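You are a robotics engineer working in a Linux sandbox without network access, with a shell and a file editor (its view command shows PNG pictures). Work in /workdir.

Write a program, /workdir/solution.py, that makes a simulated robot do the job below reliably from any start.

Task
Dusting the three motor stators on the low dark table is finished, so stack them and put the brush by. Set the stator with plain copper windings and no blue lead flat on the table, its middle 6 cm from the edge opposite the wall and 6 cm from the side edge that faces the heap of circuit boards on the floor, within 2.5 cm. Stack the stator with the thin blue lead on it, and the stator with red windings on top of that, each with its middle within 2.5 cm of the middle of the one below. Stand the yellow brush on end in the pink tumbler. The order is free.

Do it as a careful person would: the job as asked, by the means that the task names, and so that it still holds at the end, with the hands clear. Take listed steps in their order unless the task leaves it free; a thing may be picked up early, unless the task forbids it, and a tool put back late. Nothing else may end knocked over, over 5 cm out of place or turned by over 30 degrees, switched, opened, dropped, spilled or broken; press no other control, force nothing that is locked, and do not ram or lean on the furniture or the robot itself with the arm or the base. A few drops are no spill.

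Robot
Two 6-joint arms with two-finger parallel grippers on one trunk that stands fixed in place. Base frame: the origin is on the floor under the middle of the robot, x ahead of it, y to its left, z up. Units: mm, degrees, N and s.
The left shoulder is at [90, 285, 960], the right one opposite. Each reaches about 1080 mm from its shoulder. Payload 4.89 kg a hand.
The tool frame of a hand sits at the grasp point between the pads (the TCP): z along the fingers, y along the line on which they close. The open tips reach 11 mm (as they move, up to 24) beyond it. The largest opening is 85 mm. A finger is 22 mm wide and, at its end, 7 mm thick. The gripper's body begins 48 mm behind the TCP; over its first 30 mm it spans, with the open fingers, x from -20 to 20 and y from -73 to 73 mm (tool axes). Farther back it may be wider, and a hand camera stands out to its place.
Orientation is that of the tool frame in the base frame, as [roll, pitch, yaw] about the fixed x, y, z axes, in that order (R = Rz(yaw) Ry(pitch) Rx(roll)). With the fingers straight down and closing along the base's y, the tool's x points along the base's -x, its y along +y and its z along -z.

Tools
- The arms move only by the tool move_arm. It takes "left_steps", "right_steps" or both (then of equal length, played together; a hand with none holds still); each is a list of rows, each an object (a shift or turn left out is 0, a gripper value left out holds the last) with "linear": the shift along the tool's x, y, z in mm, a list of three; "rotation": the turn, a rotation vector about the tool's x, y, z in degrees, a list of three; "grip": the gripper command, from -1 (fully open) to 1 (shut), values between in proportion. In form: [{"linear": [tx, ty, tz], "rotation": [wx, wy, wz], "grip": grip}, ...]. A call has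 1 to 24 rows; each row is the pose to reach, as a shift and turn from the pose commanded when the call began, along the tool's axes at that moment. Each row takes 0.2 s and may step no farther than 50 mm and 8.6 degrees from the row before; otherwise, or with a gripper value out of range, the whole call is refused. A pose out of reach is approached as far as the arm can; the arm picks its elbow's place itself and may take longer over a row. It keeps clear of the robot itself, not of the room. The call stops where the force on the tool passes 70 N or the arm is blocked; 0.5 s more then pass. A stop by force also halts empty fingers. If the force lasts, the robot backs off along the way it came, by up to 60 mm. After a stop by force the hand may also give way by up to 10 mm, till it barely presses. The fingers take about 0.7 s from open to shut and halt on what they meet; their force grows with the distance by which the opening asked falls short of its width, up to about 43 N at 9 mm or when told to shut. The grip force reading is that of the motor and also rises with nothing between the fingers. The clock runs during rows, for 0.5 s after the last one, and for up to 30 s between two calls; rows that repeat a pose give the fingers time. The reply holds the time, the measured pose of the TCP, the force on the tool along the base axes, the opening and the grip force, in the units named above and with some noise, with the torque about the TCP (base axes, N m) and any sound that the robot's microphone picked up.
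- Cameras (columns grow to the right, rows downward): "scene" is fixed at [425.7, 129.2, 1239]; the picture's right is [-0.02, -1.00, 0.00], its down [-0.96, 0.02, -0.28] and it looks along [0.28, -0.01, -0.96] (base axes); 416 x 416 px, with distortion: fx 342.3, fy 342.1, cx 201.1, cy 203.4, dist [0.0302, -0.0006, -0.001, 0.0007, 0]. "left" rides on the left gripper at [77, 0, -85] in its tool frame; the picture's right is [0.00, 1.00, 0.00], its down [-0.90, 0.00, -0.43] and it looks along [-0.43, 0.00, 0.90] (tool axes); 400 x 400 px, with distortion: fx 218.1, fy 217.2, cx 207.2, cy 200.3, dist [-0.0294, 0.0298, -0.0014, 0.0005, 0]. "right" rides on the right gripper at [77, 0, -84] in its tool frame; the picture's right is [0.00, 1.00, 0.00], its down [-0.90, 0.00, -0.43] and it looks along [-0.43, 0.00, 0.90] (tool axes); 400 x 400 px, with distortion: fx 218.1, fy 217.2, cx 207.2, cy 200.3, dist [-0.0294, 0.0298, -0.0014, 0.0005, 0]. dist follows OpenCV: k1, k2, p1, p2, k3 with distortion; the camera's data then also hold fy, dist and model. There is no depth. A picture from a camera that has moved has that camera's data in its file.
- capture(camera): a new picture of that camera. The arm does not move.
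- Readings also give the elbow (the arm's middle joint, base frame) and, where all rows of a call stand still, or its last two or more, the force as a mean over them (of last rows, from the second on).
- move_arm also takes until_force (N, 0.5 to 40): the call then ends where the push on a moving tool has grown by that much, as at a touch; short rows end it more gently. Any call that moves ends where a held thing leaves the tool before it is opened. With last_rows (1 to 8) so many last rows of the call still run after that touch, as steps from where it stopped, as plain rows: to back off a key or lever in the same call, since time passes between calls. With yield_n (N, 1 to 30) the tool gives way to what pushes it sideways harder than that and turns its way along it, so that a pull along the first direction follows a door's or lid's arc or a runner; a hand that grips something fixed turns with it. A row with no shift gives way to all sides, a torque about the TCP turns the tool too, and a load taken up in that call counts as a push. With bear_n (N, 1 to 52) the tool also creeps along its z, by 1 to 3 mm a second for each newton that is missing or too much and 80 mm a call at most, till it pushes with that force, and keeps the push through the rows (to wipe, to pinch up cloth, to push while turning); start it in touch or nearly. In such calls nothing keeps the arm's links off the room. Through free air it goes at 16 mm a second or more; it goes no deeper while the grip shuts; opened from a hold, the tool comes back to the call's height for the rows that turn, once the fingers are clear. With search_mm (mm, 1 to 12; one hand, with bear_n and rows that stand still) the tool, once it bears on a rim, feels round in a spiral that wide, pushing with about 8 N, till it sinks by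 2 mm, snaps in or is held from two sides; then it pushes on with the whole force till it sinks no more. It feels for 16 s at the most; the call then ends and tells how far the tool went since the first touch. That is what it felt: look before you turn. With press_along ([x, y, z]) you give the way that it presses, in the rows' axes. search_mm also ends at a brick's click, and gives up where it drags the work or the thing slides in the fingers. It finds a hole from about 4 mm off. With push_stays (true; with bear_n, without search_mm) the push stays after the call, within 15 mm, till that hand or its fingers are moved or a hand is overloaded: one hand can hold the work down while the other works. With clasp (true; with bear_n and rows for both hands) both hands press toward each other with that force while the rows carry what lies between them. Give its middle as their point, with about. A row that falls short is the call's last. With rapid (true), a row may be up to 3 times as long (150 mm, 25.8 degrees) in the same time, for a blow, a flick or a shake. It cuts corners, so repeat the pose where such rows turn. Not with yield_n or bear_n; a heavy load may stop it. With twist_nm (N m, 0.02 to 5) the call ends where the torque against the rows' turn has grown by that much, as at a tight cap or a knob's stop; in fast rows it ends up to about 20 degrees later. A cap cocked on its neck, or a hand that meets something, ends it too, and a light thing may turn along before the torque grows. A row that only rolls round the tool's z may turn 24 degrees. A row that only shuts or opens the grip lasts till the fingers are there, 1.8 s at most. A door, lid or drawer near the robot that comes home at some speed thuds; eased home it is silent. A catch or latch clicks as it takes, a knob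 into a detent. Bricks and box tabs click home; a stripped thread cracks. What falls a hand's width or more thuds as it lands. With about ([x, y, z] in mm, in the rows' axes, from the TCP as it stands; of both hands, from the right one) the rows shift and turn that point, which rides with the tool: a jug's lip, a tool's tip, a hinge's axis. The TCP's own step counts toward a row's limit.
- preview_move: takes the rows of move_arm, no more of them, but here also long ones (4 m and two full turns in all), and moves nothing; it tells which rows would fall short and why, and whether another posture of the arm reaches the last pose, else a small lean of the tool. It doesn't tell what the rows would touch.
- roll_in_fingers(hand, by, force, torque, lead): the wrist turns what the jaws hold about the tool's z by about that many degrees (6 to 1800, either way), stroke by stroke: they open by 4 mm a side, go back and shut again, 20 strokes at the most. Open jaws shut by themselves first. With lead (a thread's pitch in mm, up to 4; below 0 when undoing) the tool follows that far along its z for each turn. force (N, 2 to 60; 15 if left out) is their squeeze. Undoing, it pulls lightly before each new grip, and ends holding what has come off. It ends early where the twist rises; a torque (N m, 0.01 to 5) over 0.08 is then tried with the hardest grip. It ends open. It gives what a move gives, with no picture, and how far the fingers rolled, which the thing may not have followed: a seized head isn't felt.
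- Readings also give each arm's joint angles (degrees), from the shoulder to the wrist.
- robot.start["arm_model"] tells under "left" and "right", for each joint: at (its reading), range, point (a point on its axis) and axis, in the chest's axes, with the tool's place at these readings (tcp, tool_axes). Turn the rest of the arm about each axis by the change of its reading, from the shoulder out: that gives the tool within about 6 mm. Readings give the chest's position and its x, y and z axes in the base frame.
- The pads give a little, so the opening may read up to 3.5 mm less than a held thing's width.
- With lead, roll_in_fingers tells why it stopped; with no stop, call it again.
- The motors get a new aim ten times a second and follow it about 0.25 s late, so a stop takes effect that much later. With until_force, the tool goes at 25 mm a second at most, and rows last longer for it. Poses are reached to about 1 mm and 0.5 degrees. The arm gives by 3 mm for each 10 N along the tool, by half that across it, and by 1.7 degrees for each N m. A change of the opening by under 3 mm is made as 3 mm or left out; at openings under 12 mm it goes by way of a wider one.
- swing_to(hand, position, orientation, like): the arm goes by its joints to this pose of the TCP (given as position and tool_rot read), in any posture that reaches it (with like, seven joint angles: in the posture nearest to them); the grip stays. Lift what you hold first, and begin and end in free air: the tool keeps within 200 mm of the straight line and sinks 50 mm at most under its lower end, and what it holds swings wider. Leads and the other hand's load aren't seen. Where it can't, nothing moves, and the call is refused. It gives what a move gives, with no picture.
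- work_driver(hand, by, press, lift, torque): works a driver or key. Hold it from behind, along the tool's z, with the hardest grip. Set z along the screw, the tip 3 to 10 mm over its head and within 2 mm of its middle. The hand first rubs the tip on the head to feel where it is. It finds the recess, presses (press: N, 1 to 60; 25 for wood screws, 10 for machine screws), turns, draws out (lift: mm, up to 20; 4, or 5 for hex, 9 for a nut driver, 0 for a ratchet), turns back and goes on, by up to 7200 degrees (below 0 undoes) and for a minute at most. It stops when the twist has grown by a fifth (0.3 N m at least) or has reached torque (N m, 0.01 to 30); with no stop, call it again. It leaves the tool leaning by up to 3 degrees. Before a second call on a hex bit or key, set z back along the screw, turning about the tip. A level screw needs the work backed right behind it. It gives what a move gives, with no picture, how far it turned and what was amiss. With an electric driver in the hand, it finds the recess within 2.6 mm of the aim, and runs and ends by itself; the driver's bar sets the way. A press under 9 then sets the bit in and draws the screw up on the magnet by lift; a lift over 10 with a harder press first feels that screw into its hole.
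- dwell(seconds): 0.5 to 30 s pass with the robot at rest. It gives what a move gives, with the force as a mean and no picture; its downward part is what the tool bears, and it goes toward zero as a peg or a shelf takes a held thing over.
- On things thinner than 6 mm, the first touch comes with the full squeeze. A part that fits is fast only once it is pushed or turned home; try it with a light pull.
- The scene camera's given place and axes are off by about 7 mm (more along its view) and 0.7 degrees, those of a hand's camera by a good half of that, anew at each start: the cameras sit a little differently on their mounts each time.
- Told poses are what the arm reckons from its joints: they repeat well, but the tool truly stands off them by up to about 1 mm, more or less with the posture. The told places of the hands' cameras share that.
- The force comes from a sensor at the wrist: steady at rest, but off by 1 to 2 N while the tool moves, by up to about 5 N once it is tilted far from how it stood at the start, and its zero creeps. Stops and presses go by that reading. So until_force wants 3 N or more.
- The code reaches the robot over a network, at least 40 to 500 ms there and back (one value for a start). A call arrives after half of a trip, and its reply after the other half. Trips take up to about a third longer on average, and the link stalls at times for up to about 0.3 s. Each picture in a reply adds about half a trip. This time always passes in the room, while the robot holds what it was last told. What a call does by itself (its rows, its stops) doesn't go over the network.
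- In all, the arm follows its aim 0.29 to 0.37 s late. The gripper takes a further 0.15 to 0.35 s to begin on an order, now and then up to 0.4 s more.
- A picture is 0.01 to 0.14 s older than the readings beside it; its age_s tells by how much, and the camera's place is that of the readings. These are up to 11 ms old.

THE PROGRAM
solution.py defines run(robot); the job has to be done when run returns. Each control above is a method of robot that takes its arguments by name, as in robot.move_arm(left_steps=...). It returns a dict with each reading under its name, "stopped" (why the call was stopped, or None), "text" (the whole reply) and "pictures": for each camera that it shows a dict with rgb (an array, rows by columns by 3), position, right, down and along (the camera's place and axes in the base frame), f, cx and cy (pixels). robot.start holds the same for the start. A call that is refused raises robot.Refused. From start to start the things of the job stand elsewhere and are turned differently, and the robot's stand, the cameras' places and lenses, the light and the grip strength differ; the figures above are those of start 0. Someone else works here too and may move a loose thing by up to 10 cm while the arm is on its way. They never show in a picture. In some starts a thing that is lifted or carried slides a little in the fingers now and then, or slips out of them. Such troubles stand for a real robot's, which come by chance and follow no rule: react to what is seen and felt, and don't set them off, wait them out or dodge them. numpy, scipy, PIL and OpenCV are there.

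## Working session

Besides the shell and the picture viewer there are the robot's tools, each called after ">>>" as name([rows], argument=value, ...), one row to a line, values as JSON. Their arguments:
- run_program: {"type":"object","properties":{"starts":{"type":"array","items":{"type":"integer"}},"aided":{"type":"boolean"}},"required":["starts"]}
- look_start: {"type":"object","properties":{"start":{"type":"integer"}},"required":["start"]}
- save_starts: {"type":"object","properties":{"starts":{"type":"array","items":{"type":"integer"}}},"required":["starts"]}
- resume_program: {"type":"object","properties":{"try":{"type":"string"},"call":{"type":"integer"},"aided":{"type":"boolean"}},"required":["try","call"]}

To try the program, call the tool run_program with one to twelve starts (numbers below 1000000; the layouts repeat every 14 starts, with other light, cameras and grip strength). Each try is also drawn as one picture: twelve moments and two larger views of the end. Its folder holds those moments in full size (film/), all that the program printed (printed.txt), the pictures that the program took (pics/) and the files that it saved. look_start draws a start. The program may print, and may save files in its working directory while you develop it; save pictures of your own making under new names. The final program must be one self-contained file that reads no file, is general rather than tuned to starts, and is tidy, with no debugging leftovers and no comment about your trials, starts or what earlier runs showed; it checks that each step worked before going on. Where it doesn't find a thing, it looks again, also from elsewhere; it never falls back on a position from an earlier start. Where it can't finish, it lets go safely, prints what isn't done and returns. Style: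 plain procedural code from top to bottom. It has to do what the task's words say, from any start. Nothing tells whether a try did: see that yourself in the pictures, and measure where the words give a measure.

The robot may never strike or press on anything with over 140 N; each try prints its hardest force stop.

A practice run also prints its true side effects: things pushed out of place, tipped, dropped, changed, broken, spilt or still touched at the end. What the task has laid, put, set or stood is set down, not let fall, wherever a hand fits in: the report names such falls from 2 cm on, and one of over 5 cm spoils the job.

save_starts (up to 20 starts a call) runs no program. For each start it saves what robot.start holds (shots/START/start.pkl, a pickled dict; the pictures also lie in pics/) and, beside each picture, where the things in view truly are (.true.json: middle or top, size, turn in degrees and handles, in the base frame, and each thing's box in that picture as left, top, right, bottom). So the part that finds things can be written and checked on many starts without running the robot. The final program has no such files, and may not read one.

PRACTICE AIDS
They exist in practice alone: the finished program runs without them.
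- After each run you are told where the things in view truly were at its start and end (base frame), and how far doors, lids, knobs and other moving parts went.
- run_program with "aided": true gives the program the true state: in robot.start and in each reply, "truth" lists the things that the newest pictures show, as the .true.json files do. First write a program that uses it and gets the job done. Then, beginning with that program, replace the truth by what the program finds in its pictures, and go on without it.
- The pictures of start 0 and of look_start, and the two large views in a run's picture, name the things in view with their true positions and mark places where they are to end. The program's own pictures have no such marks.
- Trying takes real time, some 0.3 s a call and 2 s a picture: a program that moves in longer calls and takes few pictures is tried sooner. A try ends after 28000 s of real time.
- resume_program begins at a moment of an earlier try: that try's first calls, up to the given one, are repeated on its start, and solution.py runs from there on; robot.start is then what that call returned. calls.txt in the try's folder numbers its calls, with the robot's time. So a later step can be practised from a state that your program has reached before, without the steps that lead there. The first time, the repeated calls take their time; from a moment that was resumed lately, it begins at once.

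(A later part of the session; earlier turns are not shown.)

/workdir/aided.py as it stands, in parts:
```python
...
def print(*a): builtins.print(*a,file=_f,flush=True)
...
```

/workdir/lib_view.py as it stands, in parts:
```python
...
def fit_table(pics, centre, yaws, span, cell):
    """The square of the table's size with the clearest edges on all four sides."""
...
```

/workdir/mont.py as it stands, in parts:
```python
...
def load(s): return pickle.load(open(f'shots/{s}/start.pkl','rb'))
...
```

View /workdir/v/s1.png

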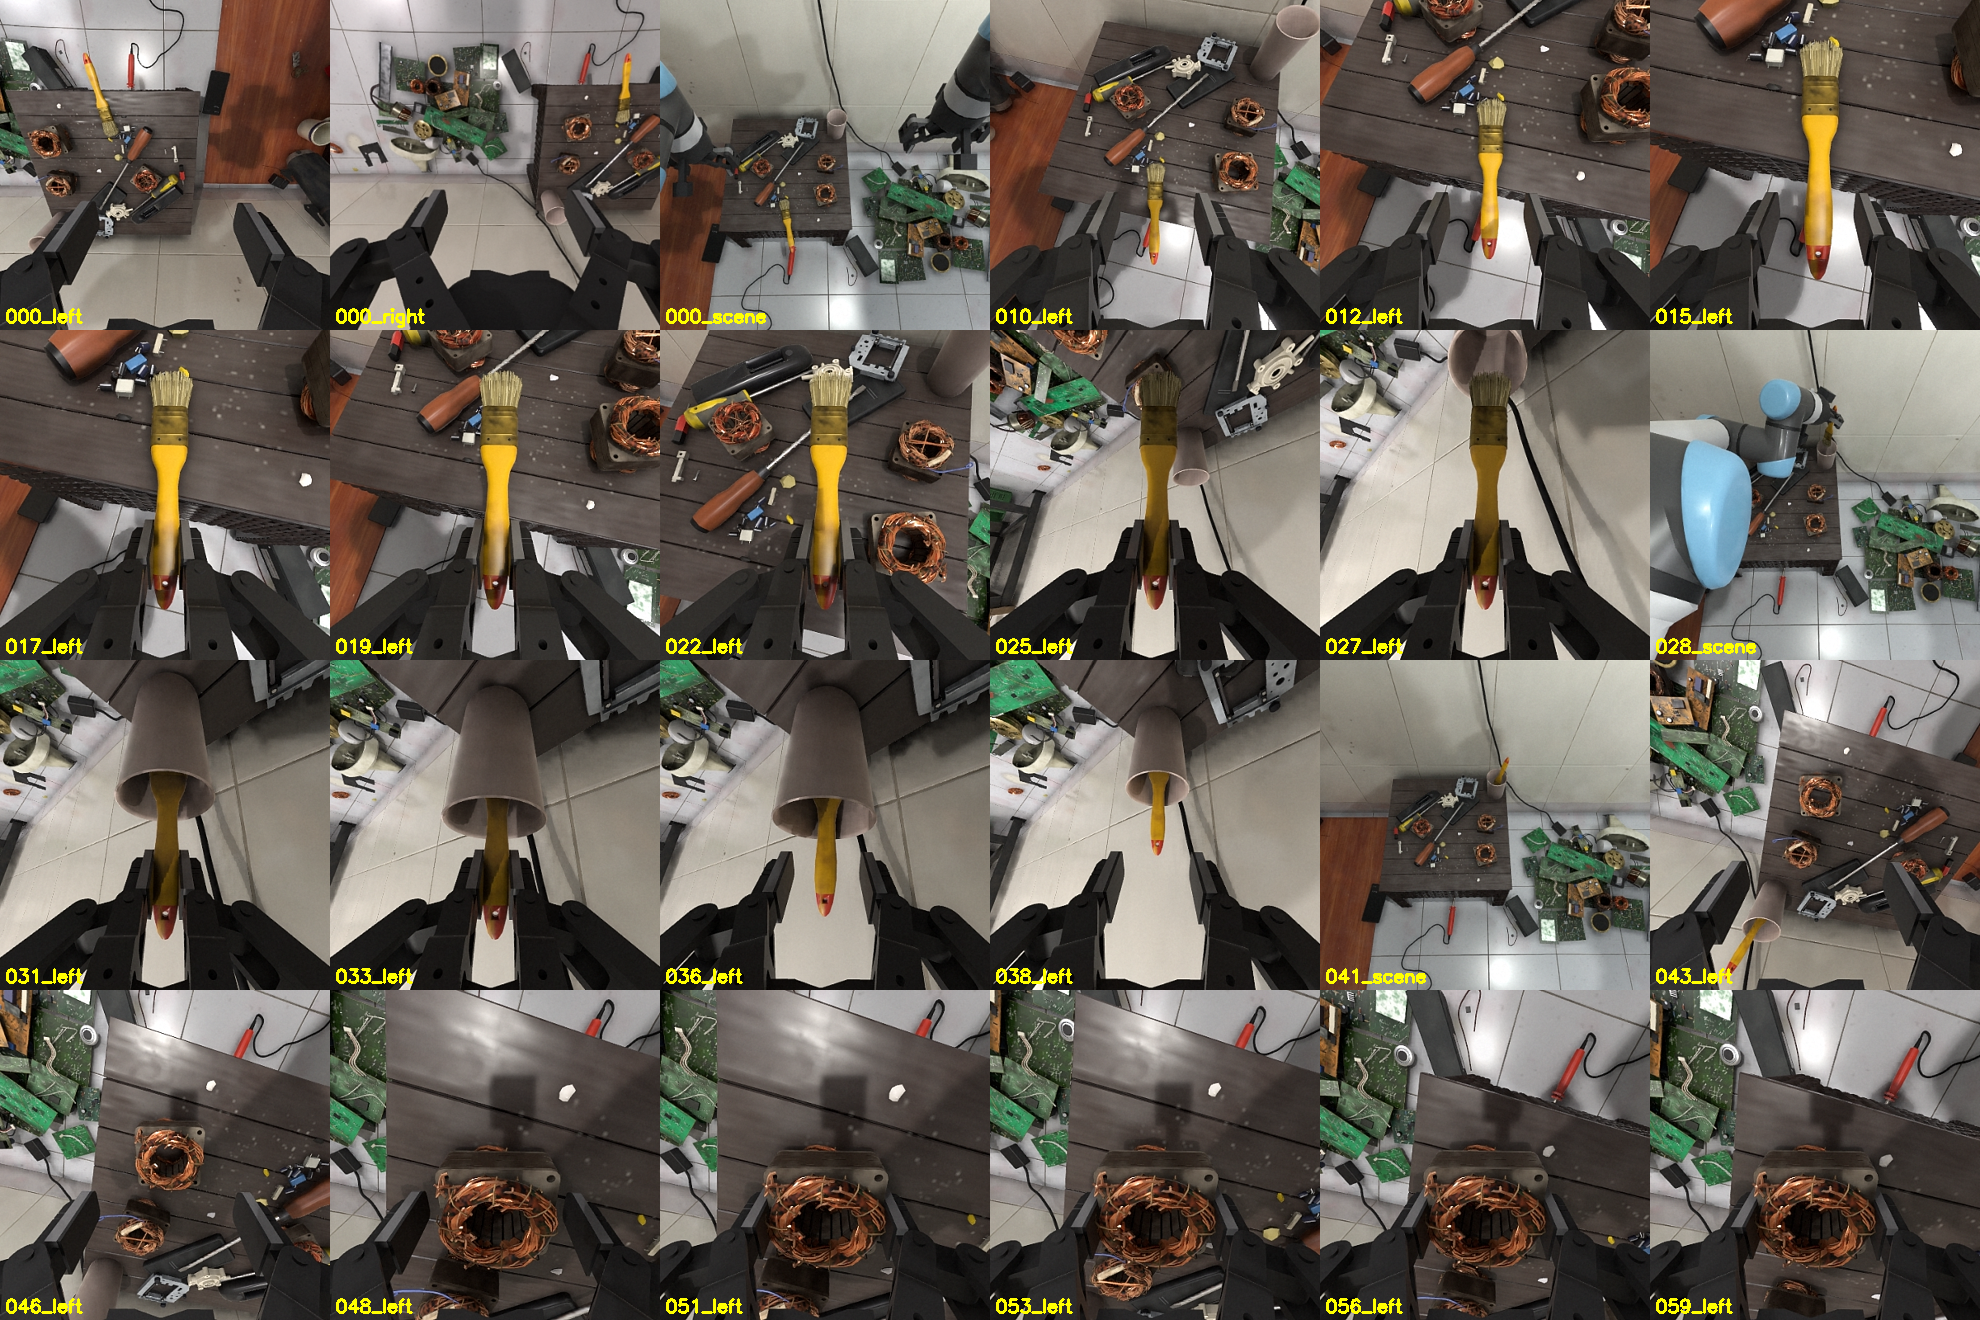

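View /workdir/v/s.png

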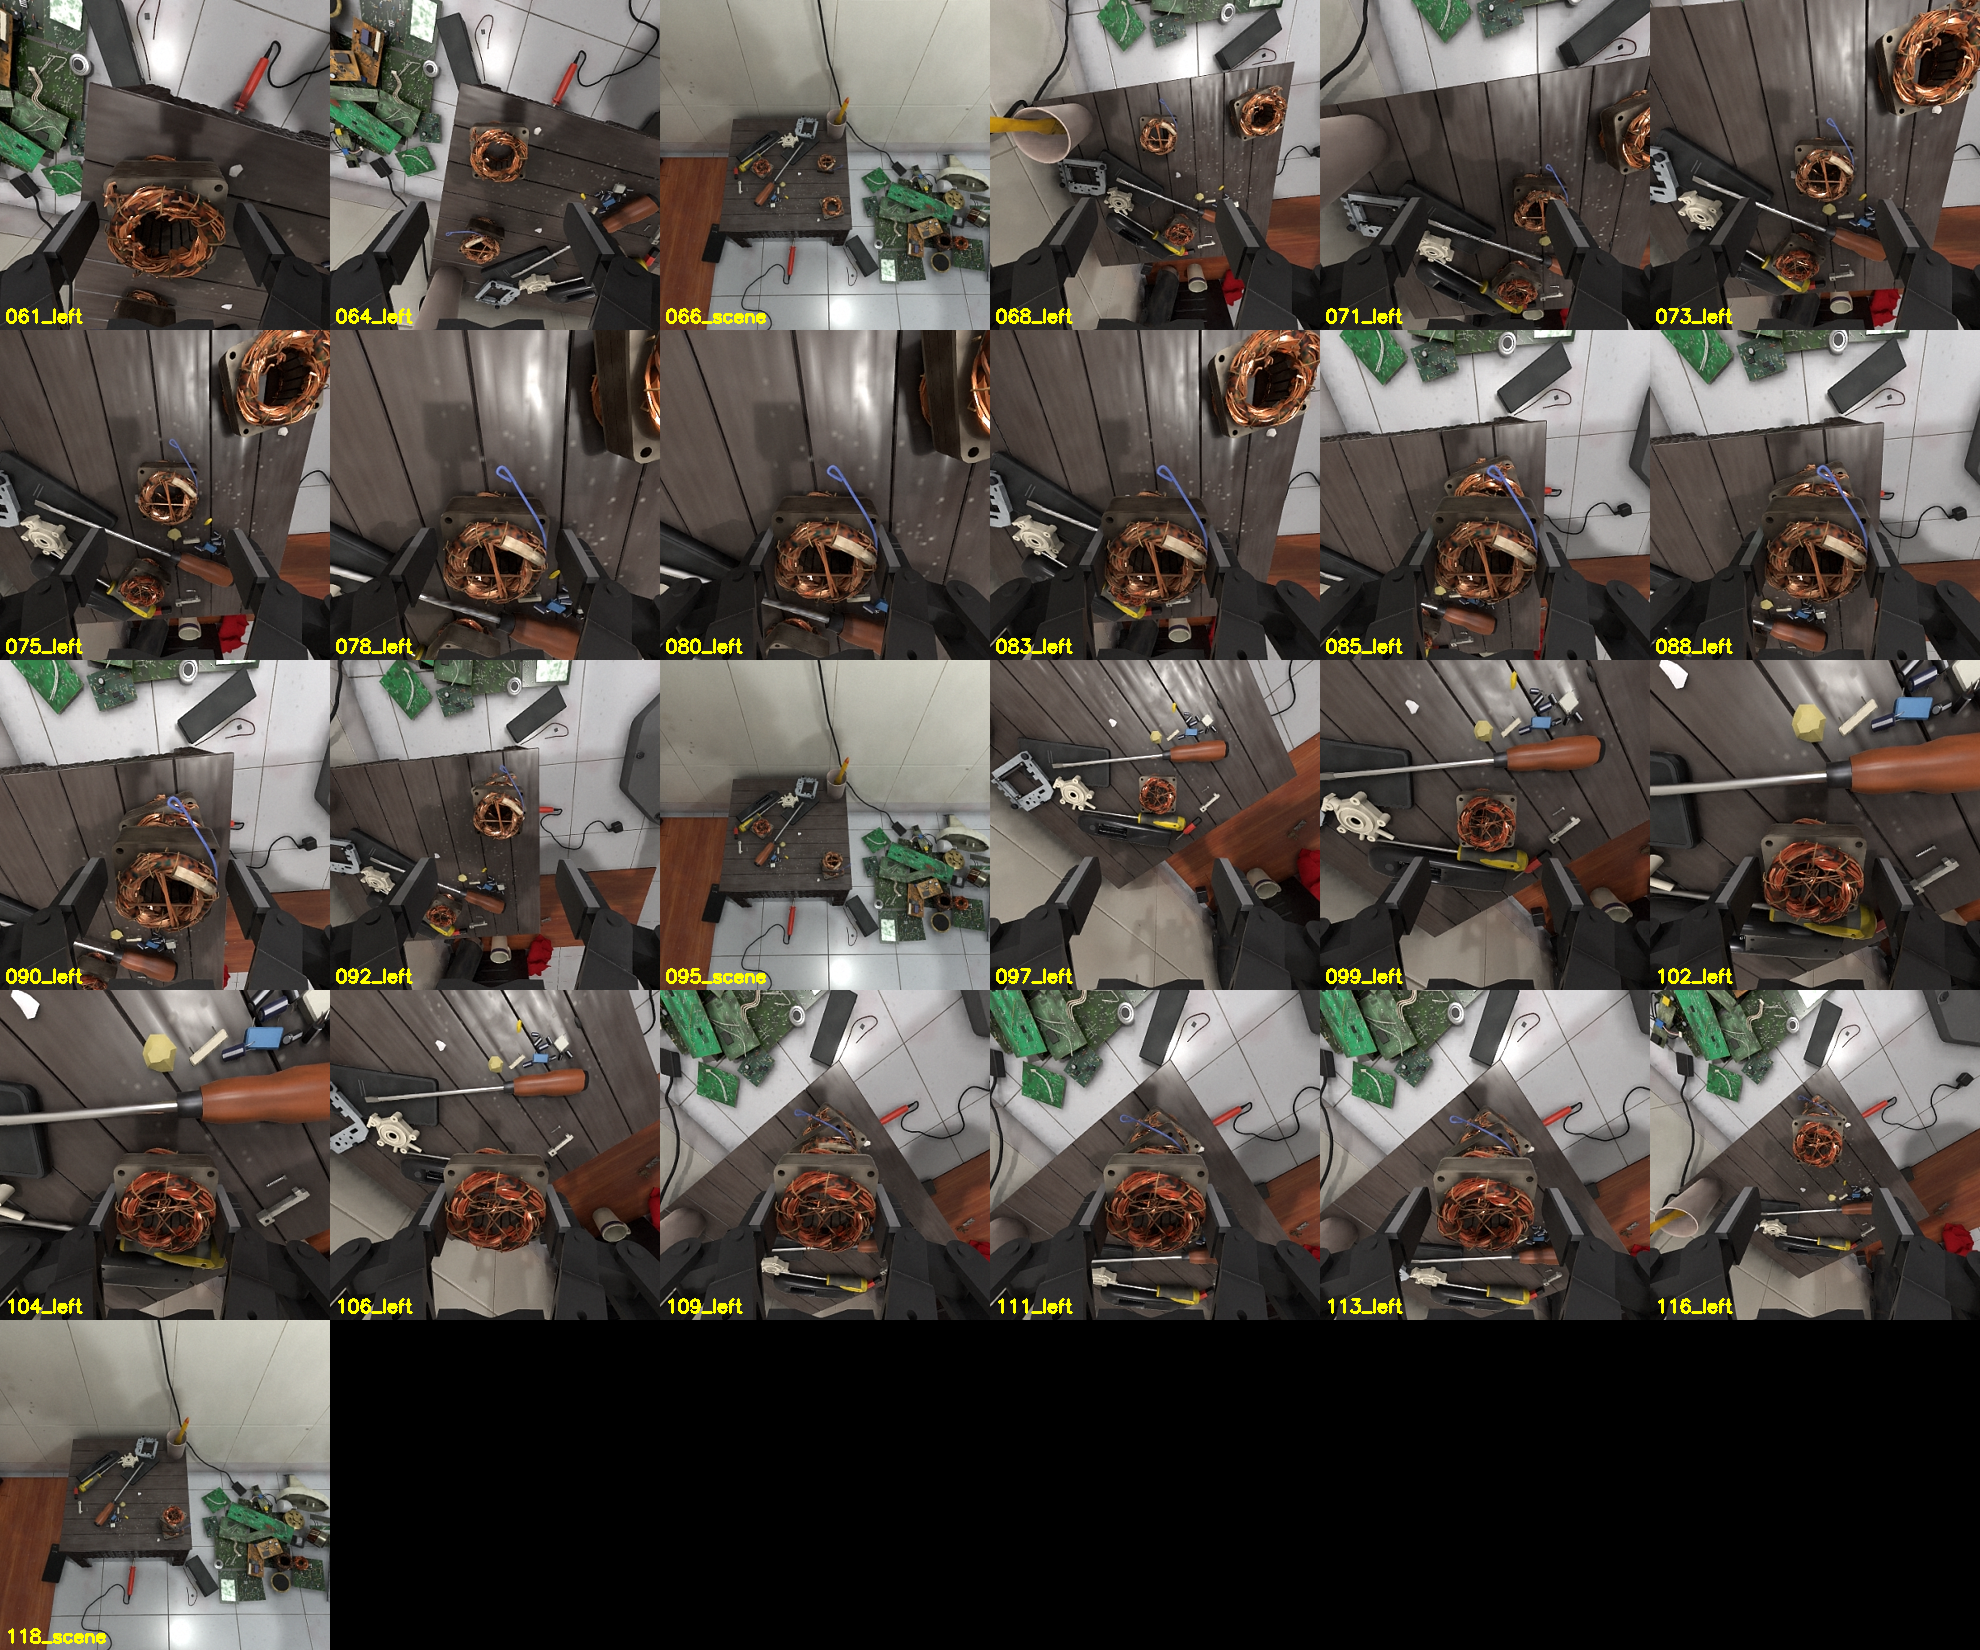

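```bash
mkdir -p /workdir/src && cd /workdir && cat > src/a_base.py <<'E'
"""Stack the three stators near the table's corner and stand the brush in the tumbler.

Lengths are in mm, angles in degrees, places in the robot's base frame.
A pose is a pair (position, rotation matrix) of a hand's tool frame.
"""
import itertools

import cv2
import numpy as np
from scipy.optimize import least_squares, minimize
from scipy.spatial.transform import Rotation

UP = np.array([0.0, 0.0, 1.0])
SIDE = {"left": 1, "right": -1}
CAMERA_ON_TOOL = np.array([77.0, 0.0, -85.0])
FULL_GAP = 85.0

TABLE_SIDE = 400.0
TABLE_HEIGHT = 300.0


# ---------------------------------------------------------------- geometry

def rot(axes, degrees):
    return Rotation.from_euler(axes, degrees, degrees=True).as_matrix()


def unit(v):
    return v / max(np.linalg.norm(v), 1e-9)


def heading(degrees):
    a = np.radians(degrees)
    return np.stack([np.cos(a), np.sin(a), 0 * a], -1)


def bearing(v):
    return np.degrees(np.arctan2(v[1], v[0]))


def apart(a, b):
    return np.hypot(a[0] - b[0], a[1] - b[1])


def at_height(p, z):
    return np.array([p[0], p[1], z])


def swing(a, b):
    """The shortest turn from direction a to direction b, as a rotation vector in radians."""
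    axis = np.cross(a, b)
    return unit(axis) * np.arctan2(np.linalg.norm(axis), a @ b)


def turn_by(vector):
    return Rotation.from_rotvec(vector).as_matrix()


def downward(yaw, lean=0.0, roll=0.0):
    """Fingers down and leaning toward yaw, closing across it; at roll 0 the camera is behind them."""
    return rot("z", yaw) @ rot("y", -lean) @ np.diag([-1.0, 1.0, -1.0]) @ rot("z", roll)


def finger_tip(gap):
    return np.sqrt(57.5 ** 2 - (gap / 2 - 5.7) ** 2) - 33


def gripper_parts(gap):
    """The gripper as convex parts (arrays of corners) in the tool frame."""
    half, tip = gap / 2, finger_tip(gap)
    parts = [[(x, y, z) for x, z in ((-20, -48), (20, -48), (-38, -75), (38, -75)) for y in (-42, 42)]]
    for s in (-1, 1):
        parts.append([(x, s * y, z) for x in (-11, 11)
                      for y, z in ((half, tip), (half + 8, tip), (half, tip - 38), (half + 15, tip - 38))])
        parts.append([(x, s * y, z) for x in (-20, 20)
                      for y, z in ((half - 6, tip - 38), (half + 30, tip - 46), (68, -85), (6, -75))])
    return [np.array(part, float) for part in parts]

E
cat > src/b_arm.py <<'E'

# ---------------------------------------------------------------- the arms

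def pose_of(job, hand):
    reading = job["reading"]
    return np.array(reading[hand + "_position"], float), rot("xyz", reading[hand + "_tool_rot"])


def gap_of(job, hand):
    return job["reading"][hand + "_finger_gap"]


def shoulder(hand):
    return np.array([60.0, 420.0 * SIDE[hand], 960.0])


def posture(hand, pose):
    """The arm's stretch, its shoulder's angle and its last joint's angle at a pose."""
    p, R = pose
    wrist = p - 242 * R[:, 2] - shoulder(hand)
    azimuth = bearing(wrist) + SIDE[hand] * np.degrees(np.arcsin(134 / max(np.hypot(*wrist[:2]), 134)))
    link = unit(np.cross(R[:, 2], heading(azimuth + 90)))
    out, down = (wrist - 100 * link) @ heading(azimuth), 100 * link[2] - wrist[2]
    stretch = np.hypot(out, down)
    bend = np.arccos(min(1.0, (425 ** 2 + stretch ** 2 - 392 ** 2) / (850 * stretch)))
    roll = np.arctan2(np.cross(R[:, 0], link) @ R[:, 2], -R[:, 0] @ link)
    return stretch, 90 + np.degrees(np.arctan2(down, out) - bend), np.degrees(roll)


def slack(hand, pose):
    """How far inside the arm's reach a pose lies; below 0 it is outside."""
    stretch, lift, roll = posture(hand, pose)
    return min(815 - stretch, 4 * (112 - lift), 3 * (172 - abs(roll)))


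def route(hand, start, goals, step, turn):
    """Poses through the goals in even steps, rolling the way that the last joint allows."""
    poses = []
    for goal in goals:
        (p0, R0), (p1, R1) = start, goal
        tip = swing(R0[:, 2], R1[:, 2])
        roll = bearing(((turn_by(tip) @ R0).T @ R1)[:, 0])
        roll += 360 * round((posture(hand, goal)[2] - posture(hand, start)[2] - roll) / 360)
        n = int(max(np.linalg.norm(p1 - p0) / step, np.hypot(roll, np.degrees(np.linalg.norm(tip))) / turn)) + 1
        poses += [(p0 + (p1 - p0) * k / n, turn_by(tip * k / n) @ R0 @ rot("z", roll * k / n)) for k in range(1, n + 1)]
        start = goal
    return poses


def as_rows(start, poses):
    rows, last = [], np.zeros(3)
    for p, R in poses:
        turn = np.degrees(Rotation.from_matrix(start[1].T @ R).as_rotvec())
        last = turn - 360 * unit(turn) if np.linalg.norm(turn - last) > 180 else turn
        rows.append({"linear": (start[1].T @ (p - start[0])).tolist(), "rotation": last.tolist()})
    return rows


def in_reach(job, hand, goals):
    start = pose_of(job, hand)
    rows = as_rows(start, route(hand, start, goals, 1000, 60))
    try:
        return "every row is in reach" in job["robot"].preview_move(**{hand + "_steps": rows})["text"]
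    except job["robot"].Refused:
        return False


def move(job, hand, goal, step=45.0, gap=None, **options):
    """Go straight to a pose. Returns why the arm stopped on the way, or None once it is there."""
    for _ in range(12):
        start = pose_of(job, hand)
        poses = route(hand, start, [goal], step, 8.0) + [goal]
        rows = as_rows(start, poses[:22])
        if gap is not None:
            rows = [dict(row, grip=1 - 2 * gap / FULL_GAP) for row in rows]
        job["reading"] = job["robot"].move_arm(**{hand + "_steps": rows}, **options)
        if job["reading"]["stopped"]:
            return job["reading"]["stopped"]
        p, R = pose_of(job, hand)
        wanted = poses[len(rows) - 1]
        if np.linalg.norm(p - wanted[0]) > 10 or np.trace(R.T @ wanted[1]) < 2.99:
            break
        if len(poses) <= 23:
            return None
    return "the pose is out of reach"


def set_gap(job, hand, gap):
    job["reading"] = job["robot"].move_arm(**{hand + "_steps": [{"grip": 1 - 2 * gap / FULL_GAP}] * 2})


def park(job, hand):
    return move(job, hand, (np.array([540.0, 450.0 * SIDE[hand], 680.0]), downward(0)), gap=FULL_GAP)


def viewpoint(hand, eye, target, yaw):
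    """A pose that shows the target clear of the fingers, from the eye or as near it as the arm gets."""
    for pull in range(0, 600, 10):
        place = eye + pull * unit(at_height(shoulder(hand), eye[2]) - eye)
        R = turn_by(swing(-UP, unit(target - place))) @ downward(yaw, -8)
        pose = place - R @ CAMERA_ON_TOOL, R
        if slack(hand, pose) > 20:
            break
    return pose

E
cat > src/c_pic.py <<'E'

# ---------------------------------------------------------------- pictures

def project(pic, points):
    d = (np.asarray(points, float) - pic["at"]) @ pic["axes"]
    depth = np.maximum(d[..., 2], 1.0)
    x, y = np.clip(d[..., 0] / depth, -3, 3), np.clip(d[..., 1] / depth, -3, 3)
    k1, k2, p1, p2, k3 = pic["dist"]
    r2 = np.minimum(x * x + y * y, 3.0)
    g = 1 + r2 * (k1 + r2 * (k2 + r2 * k3))
    u = pic["f"] * (x * g + 2 * p1 * x * y + p2 * (r2 + 2 * x * x)) + pic["cx"]
    v = pic["fy"] * (y * g + p1 * (r2 + 2 * y * y) + 2 * p2 * x * y) + pic["cy"]
    return np.stack([u, v], -1).astype(np.float32)


def sample(image, pixels):
    return cv2.remap(image, pixels[..., 0], pixels[..., 1], cv2.INTER_LINEAR)


def plane_grid(centre, yaw, half, cell):
    steps = np.arange(-half, half + cell / 2, cell)
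    return centre + steps[:, None, None] * heading(yaw) + steps[None, :, None] * heading(yaw + 90)


def prepare(raw, tool=None):
    pic = dict(raw, at=np.array(raw["position"], float), axes=np.array([raw["right"], raw["down"], raw["along"]], float).T)
    pic["log"] = np.log(raw["rgb"].astype(np.float32) + 8)
    seen = np.ones(raw["rgb"].shape[:2], np.uint8)
    if tool:
        p, R, gap = tool
        for part in gripper_parts(gap):
            cv2.fillConvexPoly(seen, cv2.convexHull(project(pic, p + part @ R.T).astype(np.int32)), 0)
    pic["seen"] = cv2.erode(seen, np.ones((7, 7), np.uint8)).astype(np.float32)
    return pic

E
sed -n '/^def fit_table/,$p' lib_view.py >> src/c_pic.py
cat > src/collect.py <<'E'


def run(robot):
    job = {"robot": robot, "reading": robot.start}
    st = robot.start
    pics = [prepare(st["pictures"]["scene"])] + [prepare(st["pictures"][h], (*pose_of(job, h), gap_of(job, h))) for h in SIDE]
    _, yaw, centre = fit_table(pics, np.array([700, 0, 300.]), range(-20, 21, 4), 400, 5)
    T = {t['name']: t for t in st['truth']}
    for hand in SIDE:
        park(job, hand)
    for hand in ("right", "left"):
        az = bearing(centre - shoulder(hand)) + 10 * SIDE[hand]
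        for d in (-135, -45, 45, 135):
            r = move(job, hand, viewpoint(hand, centre - 125 * heading(az + d) + 380 * UP, centre, az + d))
            if r: print(hand, d, r)
            T.update({t['name']: t for t in robot.capture(camera=hand)['truth']})
        if hand == 'right': park(job, hand)
    for n in ('copper stator', 'red stator', 'stator with a blue lead'):
        c = np.array(T[n]['centre']) - 11 * heading(T[n]['yaw']) * ('blue' in n)
        az = bearing(c - shoulder(hand)) + 10
        for d in (-60, 60):
            r = move(job, hand, viewpoint(hand, c - 60 * heading(az + d) + 250 * UP, c, az + d))
            if r: print(hand, n, d, r)
            robot.capture(camera=hand)
E
cat > src/z_hook.py <<'E'


# ---- development recorder
import pickle as _pickle, types as _types
_inner_run = run


def run(robot):
    log = [("start", {}, robot.start)]

    def wrap(name):
        def call(**kw):
            try:
                out = getattr(robot, name)(**kw)
            except robot.Refused as e:
                log.append((name, kw, {"refused": str(e)}))
                raise
            log.append((name, kw, out))
            return out
        return call
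    proxy = _types.SimpleNamespace(start=robot.start, Refused=robot.Refused,
                                   **{n: wrap(n) for n in ("move_arm", "capture", "preview_move", "dwell", "swing_to")})
    try:
        _inner_run(proxy)
    finally:
        _pickle.dump(log, open("log.pkl", "wb"))
E
cat src/a_base.py src/b_arm.py src/c_pic.py src/collect.py src/z_hook.py > solution.py; python3 -c "
import pickle;st=pickle.load(open('shots/3/start.pkl','rb'));p=st['pictures']['left'];print({k:v for k,v in p.items() if k!='rgb'}); print(st['left_position'],st['left_tool_rot'])
import solution as s,numpy as np
import aided as a
P=(np.array([700,100,400.]),s.downward(30,20,50));print(s.posture('left',P),a.posture('left',*P))"
```

```text
{'position': array([612.2, 346.1, 777.3]), 'right': array([-4.e-04,  1.e+00, -1.e-04]), 'down': array([9.026e-01, 4.000e-04, 4.303e-01]), 'along': array([ 4.303e-01,  1.000e-04, -9.026e-01]), 'f': 218.1, 'cx': 207.2, 'cy': 200.3, 'fy': 217.2, 'dist': array([-0.0294,  0.0298, -0.0014,  0.0005,  0.    ]), 'model': 'radial', 'age_s': 0.098}
[688.6, 344.6, 693.3] [180.0, 0.0, -180.0]
(np.float64(665.1615440553556), np.float64(88.37155071357081), np.float64(0.7783807295733279)) (np.float64(665.1615440553556), np.float64(88.37155071357081), np.float64(0.7783807295733279))
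```

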